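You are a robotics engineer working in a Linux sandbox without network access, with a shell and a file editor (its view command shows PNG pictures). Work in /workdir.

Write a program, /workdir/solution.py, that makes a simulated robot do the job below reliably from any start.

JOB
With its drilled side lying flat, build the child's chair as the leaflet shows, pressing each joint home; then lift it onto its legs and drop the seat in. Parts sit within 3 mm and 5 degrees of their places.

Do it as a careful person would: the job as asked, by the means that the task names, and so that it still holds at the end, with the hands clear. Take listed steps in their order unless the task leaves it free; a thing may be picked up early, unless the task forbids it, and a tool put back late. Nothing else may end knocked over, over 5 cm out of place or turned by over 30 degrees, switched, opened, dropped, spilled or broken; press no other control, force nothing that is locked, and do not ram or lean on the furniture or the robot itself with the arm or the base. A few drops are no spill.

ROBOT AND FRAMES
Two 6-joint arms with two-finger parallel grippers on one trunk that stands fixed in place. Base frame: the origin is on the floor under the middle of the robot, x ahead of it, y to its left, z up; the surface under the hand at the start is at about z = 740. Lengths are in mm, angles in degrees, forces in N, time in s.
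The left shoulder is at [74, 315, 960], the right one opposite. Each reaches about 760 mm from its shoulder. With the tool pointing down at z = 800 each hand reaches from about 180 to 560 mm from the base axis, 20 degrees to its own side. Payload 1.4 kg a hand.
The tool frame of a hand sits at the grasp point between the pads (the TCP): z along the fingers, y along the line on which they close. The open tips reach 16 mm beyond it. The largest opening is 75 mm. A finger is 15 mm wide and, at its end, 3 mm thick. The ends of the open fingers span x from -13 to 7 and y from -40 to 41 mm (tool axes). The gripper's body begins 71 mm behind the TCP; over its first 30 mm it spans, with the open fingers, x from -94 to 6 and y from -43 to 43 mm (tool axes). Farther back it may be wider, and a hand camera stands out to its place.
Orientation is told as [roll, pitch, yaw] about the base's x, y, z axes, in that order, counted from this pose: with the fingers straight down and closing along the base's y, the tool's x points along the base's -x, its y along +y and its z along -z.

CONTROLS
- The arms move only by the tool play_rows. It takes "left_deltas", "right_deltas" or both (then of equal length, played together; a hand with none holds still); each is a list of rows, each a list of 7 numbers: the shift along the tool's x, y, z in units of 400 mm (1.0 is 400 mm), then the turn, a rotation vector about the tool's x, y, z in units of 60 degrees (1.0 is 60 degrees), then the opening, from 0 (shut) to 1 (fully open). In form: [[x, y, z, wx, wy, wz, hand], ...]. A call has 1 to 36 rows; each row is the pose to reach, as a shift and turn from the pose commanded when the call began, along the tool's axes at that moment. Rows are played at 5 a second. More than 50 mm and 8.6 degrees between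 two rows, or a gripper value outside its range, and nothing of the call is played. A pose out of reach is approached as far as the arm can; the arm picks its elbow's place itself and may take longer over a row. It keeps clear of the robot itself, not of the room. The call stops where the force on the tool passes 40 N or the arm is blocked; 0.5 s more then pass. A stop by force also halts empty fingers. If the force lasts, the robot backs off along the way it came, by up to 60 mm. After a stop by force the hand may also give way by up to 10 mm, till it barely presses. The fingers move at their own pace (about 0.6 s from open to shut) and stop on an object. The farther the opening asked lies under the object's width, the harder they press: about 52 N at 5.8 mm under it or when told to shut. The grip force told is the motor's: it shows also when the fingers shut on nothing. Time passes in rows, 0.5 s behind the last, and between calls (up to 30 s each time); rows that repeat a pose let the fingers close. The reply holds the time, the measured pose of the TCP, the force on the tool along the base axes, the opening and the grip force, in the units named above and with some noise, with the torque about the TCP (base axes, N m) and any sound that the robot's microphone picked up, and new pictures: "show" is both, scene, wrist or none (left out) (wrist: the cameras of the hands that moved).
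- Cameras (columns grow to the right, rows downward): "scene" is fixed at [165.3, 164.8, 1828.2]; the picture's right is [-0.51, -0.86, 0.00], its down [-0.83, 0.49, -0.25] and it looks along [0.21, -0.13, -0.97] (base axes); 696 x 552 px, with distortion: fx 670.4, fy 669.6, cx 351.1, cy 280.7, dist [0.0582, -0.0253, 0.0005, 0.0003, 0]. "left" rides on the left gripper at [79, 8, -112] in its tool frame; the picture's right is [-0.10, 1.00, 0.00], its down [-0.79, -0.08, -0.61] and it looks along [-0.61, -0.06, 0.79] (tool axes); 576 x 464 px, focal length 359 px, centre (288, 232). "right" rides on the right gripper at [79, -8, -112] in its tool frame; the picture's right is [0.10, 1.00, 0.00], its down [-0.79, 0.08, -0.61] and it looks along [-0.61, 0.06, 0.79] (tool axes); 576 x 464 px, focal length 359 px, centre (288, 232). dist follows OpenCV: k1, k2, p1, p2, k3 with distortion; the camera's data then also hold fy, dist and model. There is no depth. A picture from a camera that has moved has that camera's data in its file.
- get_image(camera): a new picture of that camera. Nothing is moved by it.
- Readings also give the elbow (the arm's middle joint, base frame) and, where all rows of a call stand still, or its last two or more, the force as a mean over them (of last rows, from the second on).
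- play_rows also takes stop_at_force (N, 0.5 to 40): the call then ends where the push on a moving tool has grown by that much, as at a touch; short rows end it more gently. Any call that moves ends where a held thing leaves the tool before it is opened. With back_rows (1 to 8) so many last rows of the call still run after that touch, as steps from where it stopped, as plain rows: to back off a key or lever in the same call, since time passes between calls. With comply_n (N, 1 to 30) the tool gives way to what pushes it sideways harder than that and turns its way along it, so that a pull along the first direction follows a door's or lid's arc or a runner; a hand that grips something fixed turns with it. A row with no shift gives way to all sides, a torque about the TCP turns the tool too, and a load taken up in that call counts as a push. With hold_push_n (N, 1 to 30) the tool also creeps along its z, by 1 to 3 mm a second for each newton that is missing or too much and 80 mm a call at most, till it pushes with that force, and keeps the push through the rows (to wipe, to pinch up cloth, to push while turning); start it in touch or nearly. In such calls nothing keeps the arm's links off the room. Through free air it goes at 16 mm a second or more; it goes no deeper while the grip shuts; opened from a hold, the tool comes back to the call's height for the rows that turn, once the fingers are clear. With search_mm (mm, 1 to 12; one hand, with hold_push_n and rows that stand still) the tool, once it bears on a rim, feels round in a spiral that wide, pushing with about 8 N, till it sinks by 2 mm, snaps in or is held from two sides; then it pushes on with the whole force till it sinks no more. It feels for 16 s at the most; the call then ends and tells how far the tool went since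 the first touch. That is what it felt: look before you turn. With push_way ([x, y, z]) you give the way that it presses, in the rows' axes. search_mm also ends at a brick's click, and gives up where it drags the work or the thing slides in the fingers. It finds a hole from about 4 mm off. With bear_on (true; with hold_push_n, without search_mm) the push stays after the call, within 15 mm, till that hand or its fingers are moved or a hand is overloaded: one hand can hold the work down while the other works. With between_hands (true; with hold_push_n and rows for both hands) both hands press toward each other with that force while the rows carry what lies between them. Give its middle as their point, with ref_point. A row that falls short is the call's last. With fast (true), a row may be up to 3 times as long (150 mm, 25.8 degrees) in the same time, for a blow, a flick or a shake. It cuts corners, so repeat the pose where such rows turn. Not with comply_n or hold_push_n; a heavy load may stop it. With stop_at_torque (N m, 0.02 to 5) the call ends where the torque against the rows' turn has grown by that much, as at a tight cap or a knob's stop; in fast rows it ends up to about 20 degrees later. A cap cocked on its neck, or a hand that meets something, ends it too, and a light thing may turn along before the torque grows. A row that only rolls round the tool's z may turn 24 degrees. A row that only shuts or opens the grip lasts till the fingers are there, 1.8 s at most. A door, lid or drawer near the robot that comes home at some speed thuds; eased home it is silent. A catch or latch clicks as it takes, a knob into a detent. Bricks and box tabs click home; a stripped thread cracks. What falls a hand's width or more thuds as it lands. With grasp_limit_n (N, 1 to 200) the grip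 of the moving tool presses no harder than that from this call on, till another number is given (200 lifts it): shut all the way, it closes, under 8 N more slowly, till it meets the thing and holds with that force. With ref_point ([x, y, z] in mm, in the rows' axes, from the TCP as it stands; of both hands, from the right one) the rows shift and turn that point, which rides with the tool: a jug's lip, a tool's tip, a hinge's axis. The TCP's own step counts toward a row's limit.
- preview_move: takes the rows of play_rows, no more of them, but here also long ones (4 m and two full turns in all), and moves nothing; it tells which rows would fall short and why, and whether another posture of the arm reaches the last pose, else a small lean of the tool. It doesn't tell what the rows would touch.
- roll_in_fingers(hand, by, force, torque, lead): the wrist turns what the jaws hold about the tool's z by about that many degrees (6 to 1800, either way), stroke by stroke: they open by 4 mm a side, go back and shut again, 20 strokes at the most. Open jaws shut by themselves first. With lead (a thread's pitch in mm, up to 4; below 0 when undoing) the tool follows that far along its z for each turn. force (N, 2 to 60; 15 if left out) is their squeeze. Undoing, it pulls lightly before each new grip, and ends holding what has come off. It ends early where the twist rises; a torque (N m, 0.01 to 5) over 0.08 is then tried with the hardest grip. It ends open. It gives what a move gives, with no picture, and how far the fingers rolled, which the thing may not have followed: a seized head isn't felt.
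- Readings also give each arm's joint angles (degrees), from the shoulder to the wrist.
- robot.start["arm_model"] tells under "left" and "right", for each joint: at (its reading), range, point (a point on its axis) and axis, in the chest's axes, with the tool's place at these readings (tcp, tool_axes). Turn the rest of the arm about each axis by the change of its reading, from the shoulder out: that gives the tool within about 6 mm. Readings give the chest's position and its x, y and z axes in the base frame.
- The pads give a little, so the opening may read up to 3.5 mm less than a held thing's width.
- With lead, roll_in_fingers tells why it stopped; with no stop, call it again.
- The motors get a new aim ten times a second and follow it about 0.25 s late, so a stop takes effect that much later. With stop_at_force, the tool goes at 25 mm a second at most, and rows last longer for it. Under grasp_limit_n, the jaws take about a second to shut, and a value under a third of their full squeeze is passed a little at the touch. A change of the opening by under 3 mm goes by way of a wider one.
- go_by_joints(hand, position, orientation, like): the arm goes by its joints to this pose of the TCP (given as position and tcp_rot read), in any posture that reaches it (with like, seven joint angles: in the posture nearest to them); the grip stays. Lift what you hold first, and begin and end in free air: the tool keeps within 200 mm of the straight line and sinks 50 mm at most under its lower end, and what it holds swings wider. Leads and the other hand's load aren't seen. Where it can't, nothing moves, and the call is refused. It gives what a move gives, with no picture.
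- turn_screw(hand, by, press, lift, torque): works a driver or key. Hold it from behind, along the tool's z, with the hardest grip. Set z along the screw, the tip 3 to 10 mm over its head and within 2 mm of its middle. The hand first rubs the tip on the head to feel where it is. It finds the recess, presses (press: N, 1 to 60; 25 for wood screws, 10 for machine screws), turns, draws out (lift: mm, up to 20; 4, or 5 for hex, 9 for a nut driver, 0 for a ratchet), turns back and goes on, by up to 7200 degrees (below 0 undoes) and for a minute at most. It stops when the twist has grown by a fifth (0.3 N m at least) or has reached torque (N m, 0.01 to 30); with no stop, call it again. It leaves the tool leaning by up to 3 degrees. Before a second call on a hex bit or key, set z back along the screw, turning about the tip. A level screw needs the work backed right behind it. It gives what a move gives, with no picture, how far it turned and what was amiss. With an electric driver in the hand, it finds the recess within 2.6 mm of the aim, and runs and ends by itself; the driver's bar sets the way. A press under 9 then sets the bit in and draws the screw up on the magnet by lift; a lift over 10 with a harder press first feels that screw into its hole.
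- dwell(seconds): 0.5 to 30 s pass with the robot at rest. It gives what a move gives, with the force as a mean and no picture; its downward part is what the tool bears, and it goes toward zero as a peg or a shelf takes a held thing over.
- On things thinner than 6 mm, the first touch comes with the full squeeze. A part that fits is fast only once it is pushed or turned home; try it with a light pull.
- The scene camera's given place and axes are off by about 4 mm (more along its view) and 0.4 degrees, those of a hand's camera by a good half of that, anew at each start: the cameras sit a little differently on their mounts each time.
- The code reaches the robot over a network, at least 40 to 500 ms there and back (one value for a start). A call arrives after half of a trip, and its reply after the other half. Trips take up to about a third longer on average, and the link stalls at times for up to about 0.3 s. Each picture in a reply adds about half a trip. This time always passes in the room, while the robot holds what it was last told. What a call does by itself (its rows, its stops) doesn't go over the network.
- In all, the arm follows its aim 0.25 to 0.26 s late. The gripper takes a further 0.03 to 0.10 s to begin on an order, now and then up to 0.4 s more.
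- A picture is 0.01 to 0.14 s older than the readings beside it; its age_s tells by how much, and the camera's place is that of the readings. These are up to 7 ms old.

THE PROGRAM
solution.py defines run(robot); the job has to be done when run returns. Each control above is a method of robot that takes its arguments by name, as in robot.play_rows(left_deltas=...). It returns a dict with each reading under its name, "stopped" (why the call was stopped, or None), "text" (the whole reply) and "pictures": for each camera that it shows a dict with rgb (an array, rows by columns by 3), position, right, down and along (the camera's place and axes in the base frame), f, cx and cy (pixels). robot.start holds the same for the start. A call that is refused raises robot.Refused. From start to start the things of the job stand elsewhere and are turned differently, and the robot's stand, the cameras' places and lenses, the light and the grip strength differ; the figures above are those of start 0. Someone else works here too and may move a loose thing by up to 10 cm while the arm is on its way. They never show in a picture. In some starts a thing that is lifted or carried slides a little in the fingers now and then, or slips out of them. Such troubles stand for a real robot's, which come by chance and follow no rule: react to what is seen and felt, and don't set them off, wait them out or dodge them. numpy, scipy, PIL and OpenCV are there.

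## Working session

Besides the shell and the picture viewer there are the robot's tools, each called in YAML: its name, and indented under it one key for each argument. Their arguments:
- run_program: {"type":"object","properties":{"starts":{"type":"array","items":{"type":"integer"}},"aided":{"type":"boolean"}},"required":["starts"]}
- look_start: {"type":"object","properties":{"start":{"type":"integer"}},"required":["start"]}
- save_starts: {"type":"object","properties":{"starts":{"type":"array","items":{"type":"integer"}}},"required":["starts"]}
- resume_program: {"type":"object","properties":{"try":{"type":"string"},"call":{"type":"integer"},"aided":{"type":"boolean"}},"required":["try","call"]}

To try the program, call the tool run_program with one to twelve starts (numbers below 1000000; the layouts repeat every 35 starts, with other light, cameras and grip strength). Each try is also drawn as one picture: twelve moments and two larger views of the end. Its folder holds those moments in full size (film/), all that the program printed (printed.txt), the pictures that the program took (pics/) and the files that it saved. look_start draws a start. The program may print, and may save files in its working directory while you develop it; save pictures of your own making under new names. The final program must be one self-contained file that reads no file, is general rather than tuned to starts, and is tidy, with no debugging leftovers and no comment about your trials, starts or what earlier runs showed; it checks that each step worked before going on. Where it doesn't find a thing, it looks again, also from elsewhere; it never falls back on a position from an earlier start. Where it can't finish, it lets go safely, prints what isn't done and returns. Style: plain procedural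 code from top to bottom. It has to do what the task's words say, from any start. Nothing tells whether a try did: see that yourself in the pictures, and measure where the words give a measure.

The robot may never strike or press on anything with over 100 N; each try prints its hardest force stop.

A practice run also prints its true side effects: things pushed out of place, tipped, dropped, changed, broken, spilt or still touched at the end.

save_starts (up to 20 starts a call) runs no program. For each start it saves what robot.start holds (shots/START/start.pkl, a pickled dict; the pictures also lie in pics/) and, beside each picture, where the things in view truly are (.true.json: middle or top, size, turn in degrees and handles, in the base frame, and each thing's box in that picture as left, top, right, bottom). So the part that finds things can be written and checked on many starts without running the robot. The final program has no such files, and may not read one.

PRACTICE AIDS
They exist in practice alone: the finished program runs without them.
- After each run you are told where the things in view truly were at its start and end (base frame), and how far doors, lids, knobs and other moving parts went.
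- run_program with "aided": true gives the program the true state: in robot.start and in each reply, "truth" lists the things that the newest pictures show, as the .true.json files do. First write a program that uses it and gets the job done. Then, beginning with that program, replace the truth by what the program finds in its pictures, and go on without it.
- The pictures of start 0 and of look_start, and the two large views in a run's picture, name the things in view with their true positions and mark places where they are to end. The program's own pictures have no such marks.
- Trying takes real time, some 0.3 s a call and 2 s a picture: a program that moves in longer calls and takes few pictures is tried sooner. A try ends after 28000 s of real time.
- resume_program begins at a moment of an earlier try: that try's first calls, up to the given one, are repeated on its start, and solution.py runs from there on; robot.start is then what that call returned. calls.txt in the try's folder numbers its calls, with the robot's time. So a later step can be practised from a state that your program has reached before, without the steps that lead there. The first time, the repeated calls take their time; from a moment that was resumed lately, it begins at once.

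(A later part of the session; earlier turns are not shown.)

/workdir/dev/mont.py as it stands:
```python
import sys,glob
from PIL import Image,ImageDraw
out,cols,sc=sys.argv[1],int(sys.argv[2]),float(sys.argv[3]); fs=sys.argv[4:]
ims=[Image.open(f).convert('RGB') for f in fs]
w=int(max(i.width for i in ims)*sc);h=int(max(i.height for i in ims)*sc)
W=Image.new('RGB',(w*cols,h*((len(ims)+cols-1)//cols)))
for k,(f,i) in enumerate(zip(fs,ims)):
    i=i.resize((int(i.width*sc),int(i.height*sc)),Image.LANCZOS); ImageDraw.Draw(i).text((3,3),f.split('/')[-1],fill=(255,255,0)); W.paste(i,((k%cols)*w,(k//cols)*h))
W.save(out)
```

View /workdir/v/m.png

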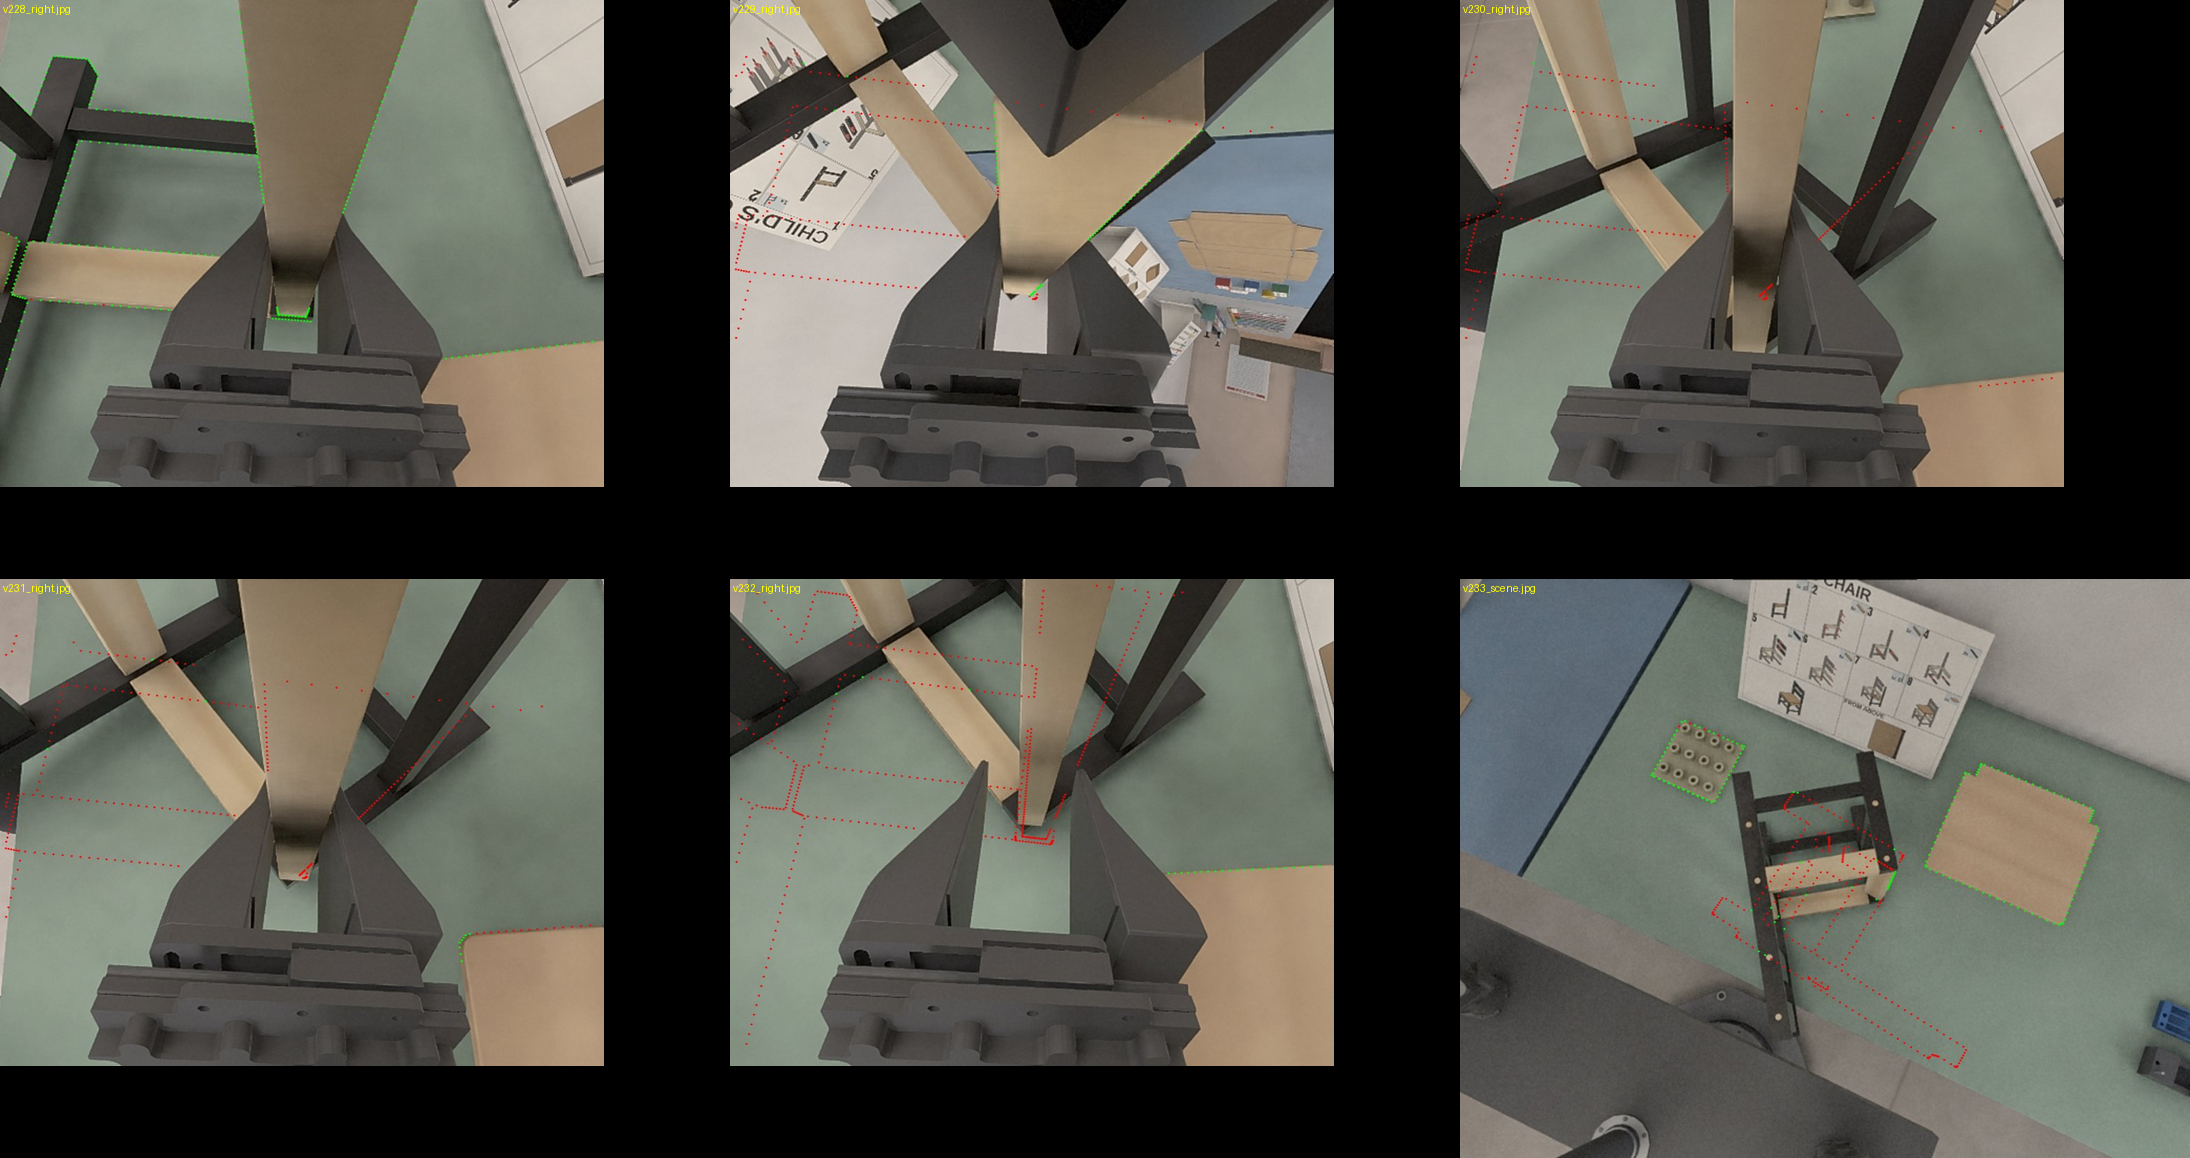

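```bash
cd /workdir && python3 - <<'F'
import pickle
for R in ('024_start50','024_start37','024_start52'):
    s,log=pickle.load(open(f'/workdir/runs/{R}/log.pkl','rb'))
    last=[r['truth'] for k,kw,r in log if r.get('truth')]
    print(R)
    seen=set()
    for tr in last[::-1][:6]:
        for t in tr:
            key=(t['name'],tuple(int(x/20) for x in t['centre']))
            if key not in seen and ('rail' in t['name'] or 'side' in t['name'] or 'seat' in t['name'] or 'thin' in t['name']): seen.add(key); print('  ',{k:v for k,v in t.items() if k not in('box',)})
F
grep -h "plan lower" runs/02[234]_*/notes.txt | cut -c1-120; python3 dev/mont.py v/m.png 2 1.3 runs/024_start50/film/11*.png $(ls runs/024_start50/v*_right.jpg | tail -1)
```

```text
024_start50
   {'name': 'left side frame', 'centre': [595.0, 118.0, 940.0], 'size': [220.0, 400.0, 18.0], 'yaw': 0.0, 'tilt': 90, 'foot_top_z': [740.0, 1140.0]}
   {'name': 'drop-in seat', 'centre': [592.0, -1.0, 928.0], 'size': [256.0, 224.0, 23.0], 'yaw': -90.0, 'tilt': 0, 'foot_top_z': [916.0, 940.0]}
   {'name': 'pine seat rail', 'centre': [498.0, 0.0, 912.0], 'size': [18.0, 36.0, 220.0], 'yaw': 180.0, 'tilt': 90, 'foot_top_z': [893.0, 931.0]}
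   {'name': 'thin stretcher', 'centre': [690.0, -1.0, 825.0], 'size': [18.0, 18.0, 220.0], 'yaw': 180.0, 'tilt': 90, 'foot_top_z': [816.0, 834.0]}
   {'name': 'thin stretcher', 'centre': [498.0, 0.0, 825.0], 'size': [18.0, 18.0, 220.0], 'yaw': 180.0, 'tilt': 90, 'foot_top_z': [816.0, 834.0]}
   {'name': 'wide back rail', 'centre': [690.0, -1.0, 1108.0], 'size': [18.0, 48.0, 220.0], 'yaw': 180.0, 'tilt': 90, 'foot_top_z': [1084.0, 1132.0]}
   {'name': 'wide back rail', 'centre': [690.0, -1.0, 1025.0], 'size': [18.0, 48.0, 220.0], 'yaw': 180.0, 'tilt': 90, 'foot_top_z': [1001.0, 1049.0]}
   {'name': 'right side frame', 'centre': [594.0, -120.0, 940.0], 'size': [220.0, 400.0, 18.0], 'yaw': 0.0, 'tilt': 90, 'foot_top_z': [740.0, 1140.0]}
024_start37
   {'name': 'left side frame', 'centre': [511.0, 441.0, 940.0], 'size': [220.0, 400.0, 18.0], 'yaw': -6.0, 'tilt': 90, 'foot_top_z': [740.0, 1140.0]}
   {'name': 'drop-in seat', 'centre': [487.0, 319.0, 939.0], 'size': [256.0, 224.0, 23.0], 'yaw': -92.0, 'tilt': 5, 'foot_top_z': [915.0, 963.0]}
   {'name': 'pine seat rail', 'centre': [594.0, 312.0, 912.0], 'size': [18.0, 36.0, 220.0], 'yaw': 174.0, 'tilt': 90, 'foot_top_z': [894.0, 930.0]}
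   {'name': 'pine seat rail', 'centre': [403.0, 333.0, 912.0], 'size': [18.0, 36.0, 220.0], 'yaw': 174.0, 'tilt': 90, 'foot_top_z': [894.0, 930.0]}
   {'name': 'thin stretcher', 'centre': [403.0, 333.0, 825.0], 'size': [18.0, 18.0, 220.0], 'yaw': 174.0, 'tilt': 90, 'foot_top_z': [816.0, 834.0]}
   {'name': 'wide back rail', 'centre': [594.0, 312.0, 1025.0], 'size': [18.0, 48.0, 220.0], 'yaw': 174.0, 'tilt': 90, 'foot_top_z': [1001.0, 1049.0]}
   {'name': 'wide back rail', 'centre': [594.0, 312.0, 1108.0], 'size': [18.0, 48.0, 220.0], 'yaw': 174.0, 'tilt': 90, 'foot_top_z': [1084.0, 1132.0]}
   {'name': 'right side frame', 'centre': [485.0, 204.0, 940.0], 'size': [220.0, 400.0, 18.0], 'yaw': -6.0, 'tilt': 90, 'foot_top_z': [740.0, 1140.0]}
024_start52
   {'name': 'left side frame', 'centre': [624.0, 392.0, 940.0], 'size': [220.0, 400.0, 18.0], 'yaw': -15.0, 'tilt': 90, 'foot_top_z': [740.0, 1140.0]}
   {'name': 'drop-in seat', 'centre': [591.0, 276.0, 928.0], 'size': [256.0, 224.0, 23.0], 'yaw': -104.0, 'tilt': 0, 'foot_top_z': [916.0, 940.0]}
   {'name': 'pine seat rail', 'centre': [501.0, 300.0, 912.0], 'size': [18.0, 36.0, 220.0], 'yaw': 165.0, 'tilt': 90, 'foot_top_z': [894.0, 930.0]}
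   {'name': 'thin stretcher', 'centre': [687.0, 252.0, 825.0], 'size': [18.0, 18.0, 220.0], 'yaw': 165.0, 'tilt': 90, 'foot_top_z': [816.0, 834.0]}
   {'name': 'thin stretcher', 'centre': [501.0, 300.0, 825.0], 'size': [18.0, 18.0, 220.0], 'yaw': 165.0, 'tilt': 90, 'foot_top_z': [816.0, 834.0]}
   {'name': 'wide back rail', 'centre': [687.0, 253.0, 1108.0], 'size': [18.0, 48.0, 220.0], 'yaw': 165.0, 'tilt': 90, 'foot_top_z': [1084.0, 1132.0]}
   {'name': 'wide back rail', 'centre': [687.0, 252.0, 1025.0], 'size': [18.0, 48.0, 220.0], 'yaw': 165.0, 'tilt': 90, 'foot_top_z': [1001.0, 1049.0]}
   {'name': 'right side frame', 'centre': [564.0, 161.0, 940.0], 'size': [220.0, 400.0, 18.0], 'yaw': -15.0, 'tilt': 90, 'foot_top_z': [740.0, 1141.0]}
   {'name': 'pine seat rail', 'centre': [687.0, 252.0, 912.0], 'size': [18.0, 36.0, 220.0], 'yaw': 165.0, 'tilt': 90, 'foot_top_z': [894.0, 930.0]}
[34s c8] plan lower right 1.0 [ 0.  0. -1.] [-28. -23.  11.] [ 47.  46.  92.  40.  -2. -41.] [ 45.  53.  78.  47.  -2. -
[1438s c472] plan lower left 0.32 [ 0.   -0.53 -0.85] [-28. -34. 238.] [-54.  23.  77.  51. -17. -31.] [-47.  26.  72.  
[1514s c485] plan lower left 1.18 [-0.96 -0.   -0.28] [-27.  96. 119.] [-12.  16. 107.  60. -16.  76.] [-37.  13. 146. -
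[1561s c491] plan lower left 1.28 [-0.96 -0.   -0.28] [-27.  96. 119.] [-12.  16. 107.  60. -16.  76.] [-37.  13. 146. -
[1630s c497] plan lower left 1.79 [-0.96 -0.   -0.28] [-27.  96. 119.] [-12.  16. 107.  60. -16.  76.] [-37.  13. 145. -
[1696s c503] plan lower left 2.15 [-0.96 -0.   -0.28] [-27.  96. 119.] [-12.  15. 107.  60. -16.  76.] [-37.  13. 146. -
[1767s c510] plan lower left 1.91 [-0.96 -0.   -0.28] [-27.  96. 119.] [-12.  15. 107.  60. -16.  76.] [-37.  13. 146. -
[35s c8] plan lower left 1.0 [-0. -0. -1.] [-28. -23.  11.] [-46.  45.  93.  39.   3.  42.] [-37.  63.  58.  56.   3.  5
[34s c8] plan lower right 1.0 [ 0.  0. -1.] [-28. -23.  11.] [ 48.  46.  91.  41.  -0. -39.] [ 42.  62.  60.  56.  -0. -
[1354s c462] plan lower left 1.41 [ 0.   -0.53 -0.85] [-28. -34. 238.] [-32.  54. 104. -68. -74.  88.] [-46.  25.  74.  
[1489s c504] plan lower right 1.61 [-0.    0.14 -0.99] [-28. -34. 238.] [ 29.  59.  91. -64. -54.  91.] [ 18.  14.  88. 
[1612s c527] plan lower right 2.37 [-0.    0.14 -0.99] [-28. -34. 238.] [ 29.  59.  91. -64. -54.  91.] [ 18.  14.  88. 
[1734s c550] plan lower right 3.1 [-0.    0.14 -0.99] [-28. -34. 238.] [ 29.  59.  91. -64. -54.  91.] [ 18.  14.  88.  
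[1863s c574] plan lower right 3.39 [ 0.    0.41 -0.91] [-28. -34. 238.] [ 35.  50. 113. -78. -79. -88.] [ 24.  15.  85. 
[1922s c579] plan lower right 2.87 [-0.    0.14 -0.99] [-28. -34. 238.] [ 29.  59.  91. -64. -54.  91.] [ 18.  14.  88. 
[0s c0] plan lower left 0.32 [ 0.   -0.53 -0.85] [-28. -34. 238.] [-43.  13.  91.  43.  -4.  -9.] [-47.  26.  72.  55.  
[1512s c12] plan lower left 1.21 [-0.91 -0.   -0.41] [-30.  96. 119.] [ -1.  12. 106.  61. -25. -93.] [-14.  43. 113.  6
[38s c8] plan lower left 1.0 [-0. -0. -1.] [-28. -23.  11.] [-49.  55.  74.  51.   0.  40.] [-46.  58.  69.  53.   0.  4
[1459s c441] plan lower left 0.32 [ 0.   -0.53 -0.85] [-28. -34. 238.] [-41.  26.  73.  49.  -1.  -3.] [-42.  22.  78.  
[1535s c453] plan lower left 1.64 [-0.85  0.   -0.53] [-30.  96. 119.] [ -6.  15. 104.  65. -33. -98.] [-17.  48.  94.  
[33s c8] plan lower right 1.0 [ 0.  0. -1.] [-28. -23.  11.] [ 44.  50.  85.  44.  -2. -45.] [ 39.  63.  57.  57.  -2. -
[1788s c516] plan lower right 0.45 [ 0.    0.64 -0.77] [-28. -34. 238.] [ 49.  -9. 116.  37.  20.  22.] [ 10.  12.  93. 
[1872s c529] plan lower right 1.94 [-0.91 -0.   -0.41] [-30.  96. 119.] [ 39.  28.  85.  47. -14. -37.] [ 15.  54.  85. 
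[37s c8] plan lower left 1.01 [-0. -0. -1.] [-28. -23.  11.] [-50.  49.  86.  42.  -0.  40.] [-51.  48.  87.  42.  -0.  
[1547s c463] plan lower left 0.76 [ 0.   -0.53 -0.85] [-28. -34. 238.] [-44.  16.  88.  44.  -6. -11.] [-46.  41.  47.  
[1635s c476] plan lower left 1.29 [-0.96 -0.   -0.28] [-30.  96. 119.] [ -0.  12. 106.  56. -15. -74.] [-16.  48. 112.  
[38s c8] plan lower right 1.02 [ 0.  0. -1.] [-28. -23.  11.] [ 36.  46.  93.  43.  -1. -53.] [ 29.  64.  57.  60.  -1. 
[1537s c469] plan lower right 0.44 [ 0.    0.64 -0.77] [-28. -34. 238.] [ 28.  -8. 116.  39.  22.  31.] [ 18.  13.  91. 
[1620s c482] plan lower right 1.16 [-0.85  0.   -0.53] [-30.  96. 119.] [ 41.  34.  79.  37. -11. -15.] [ -9.  48.  91. 
[1817s c513] plan lower right 0.63 [ 0.    0.64 -0.77] [-28. -34. 238.] [ 51.  20.  83.  46. -29. -36.] [ 28.  -8. 116. 
[1891s c520] plan lower left 0.59 [ 0.    0.64 -0.77] [-28. -34. 238.] [-37.  34.  62.  65.  38.  57.] [-46.  35.  63.  
[1966s c532] plan lower right 1.18 [ 0.   -0.53 -0.85] [-28. -34. 238.] [  1.  64.  81. -54. -57.  91.] [ 32.  20.  82. 
[34s c8] plan lower right 1.0 [ 0.  0. -1.] [-28. -23.  11.] [ 41.  48.  88.  44.  -1. -50.] [ 33.  60.  64.  56.  -1. -
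[1315s c452] plan lower left 1.5 [ 0.   -0.53 -0.85] [-28. -34. 238.] [-32.  66.  75. -48. -74.  86.] [-43.  38.  54.  6
```

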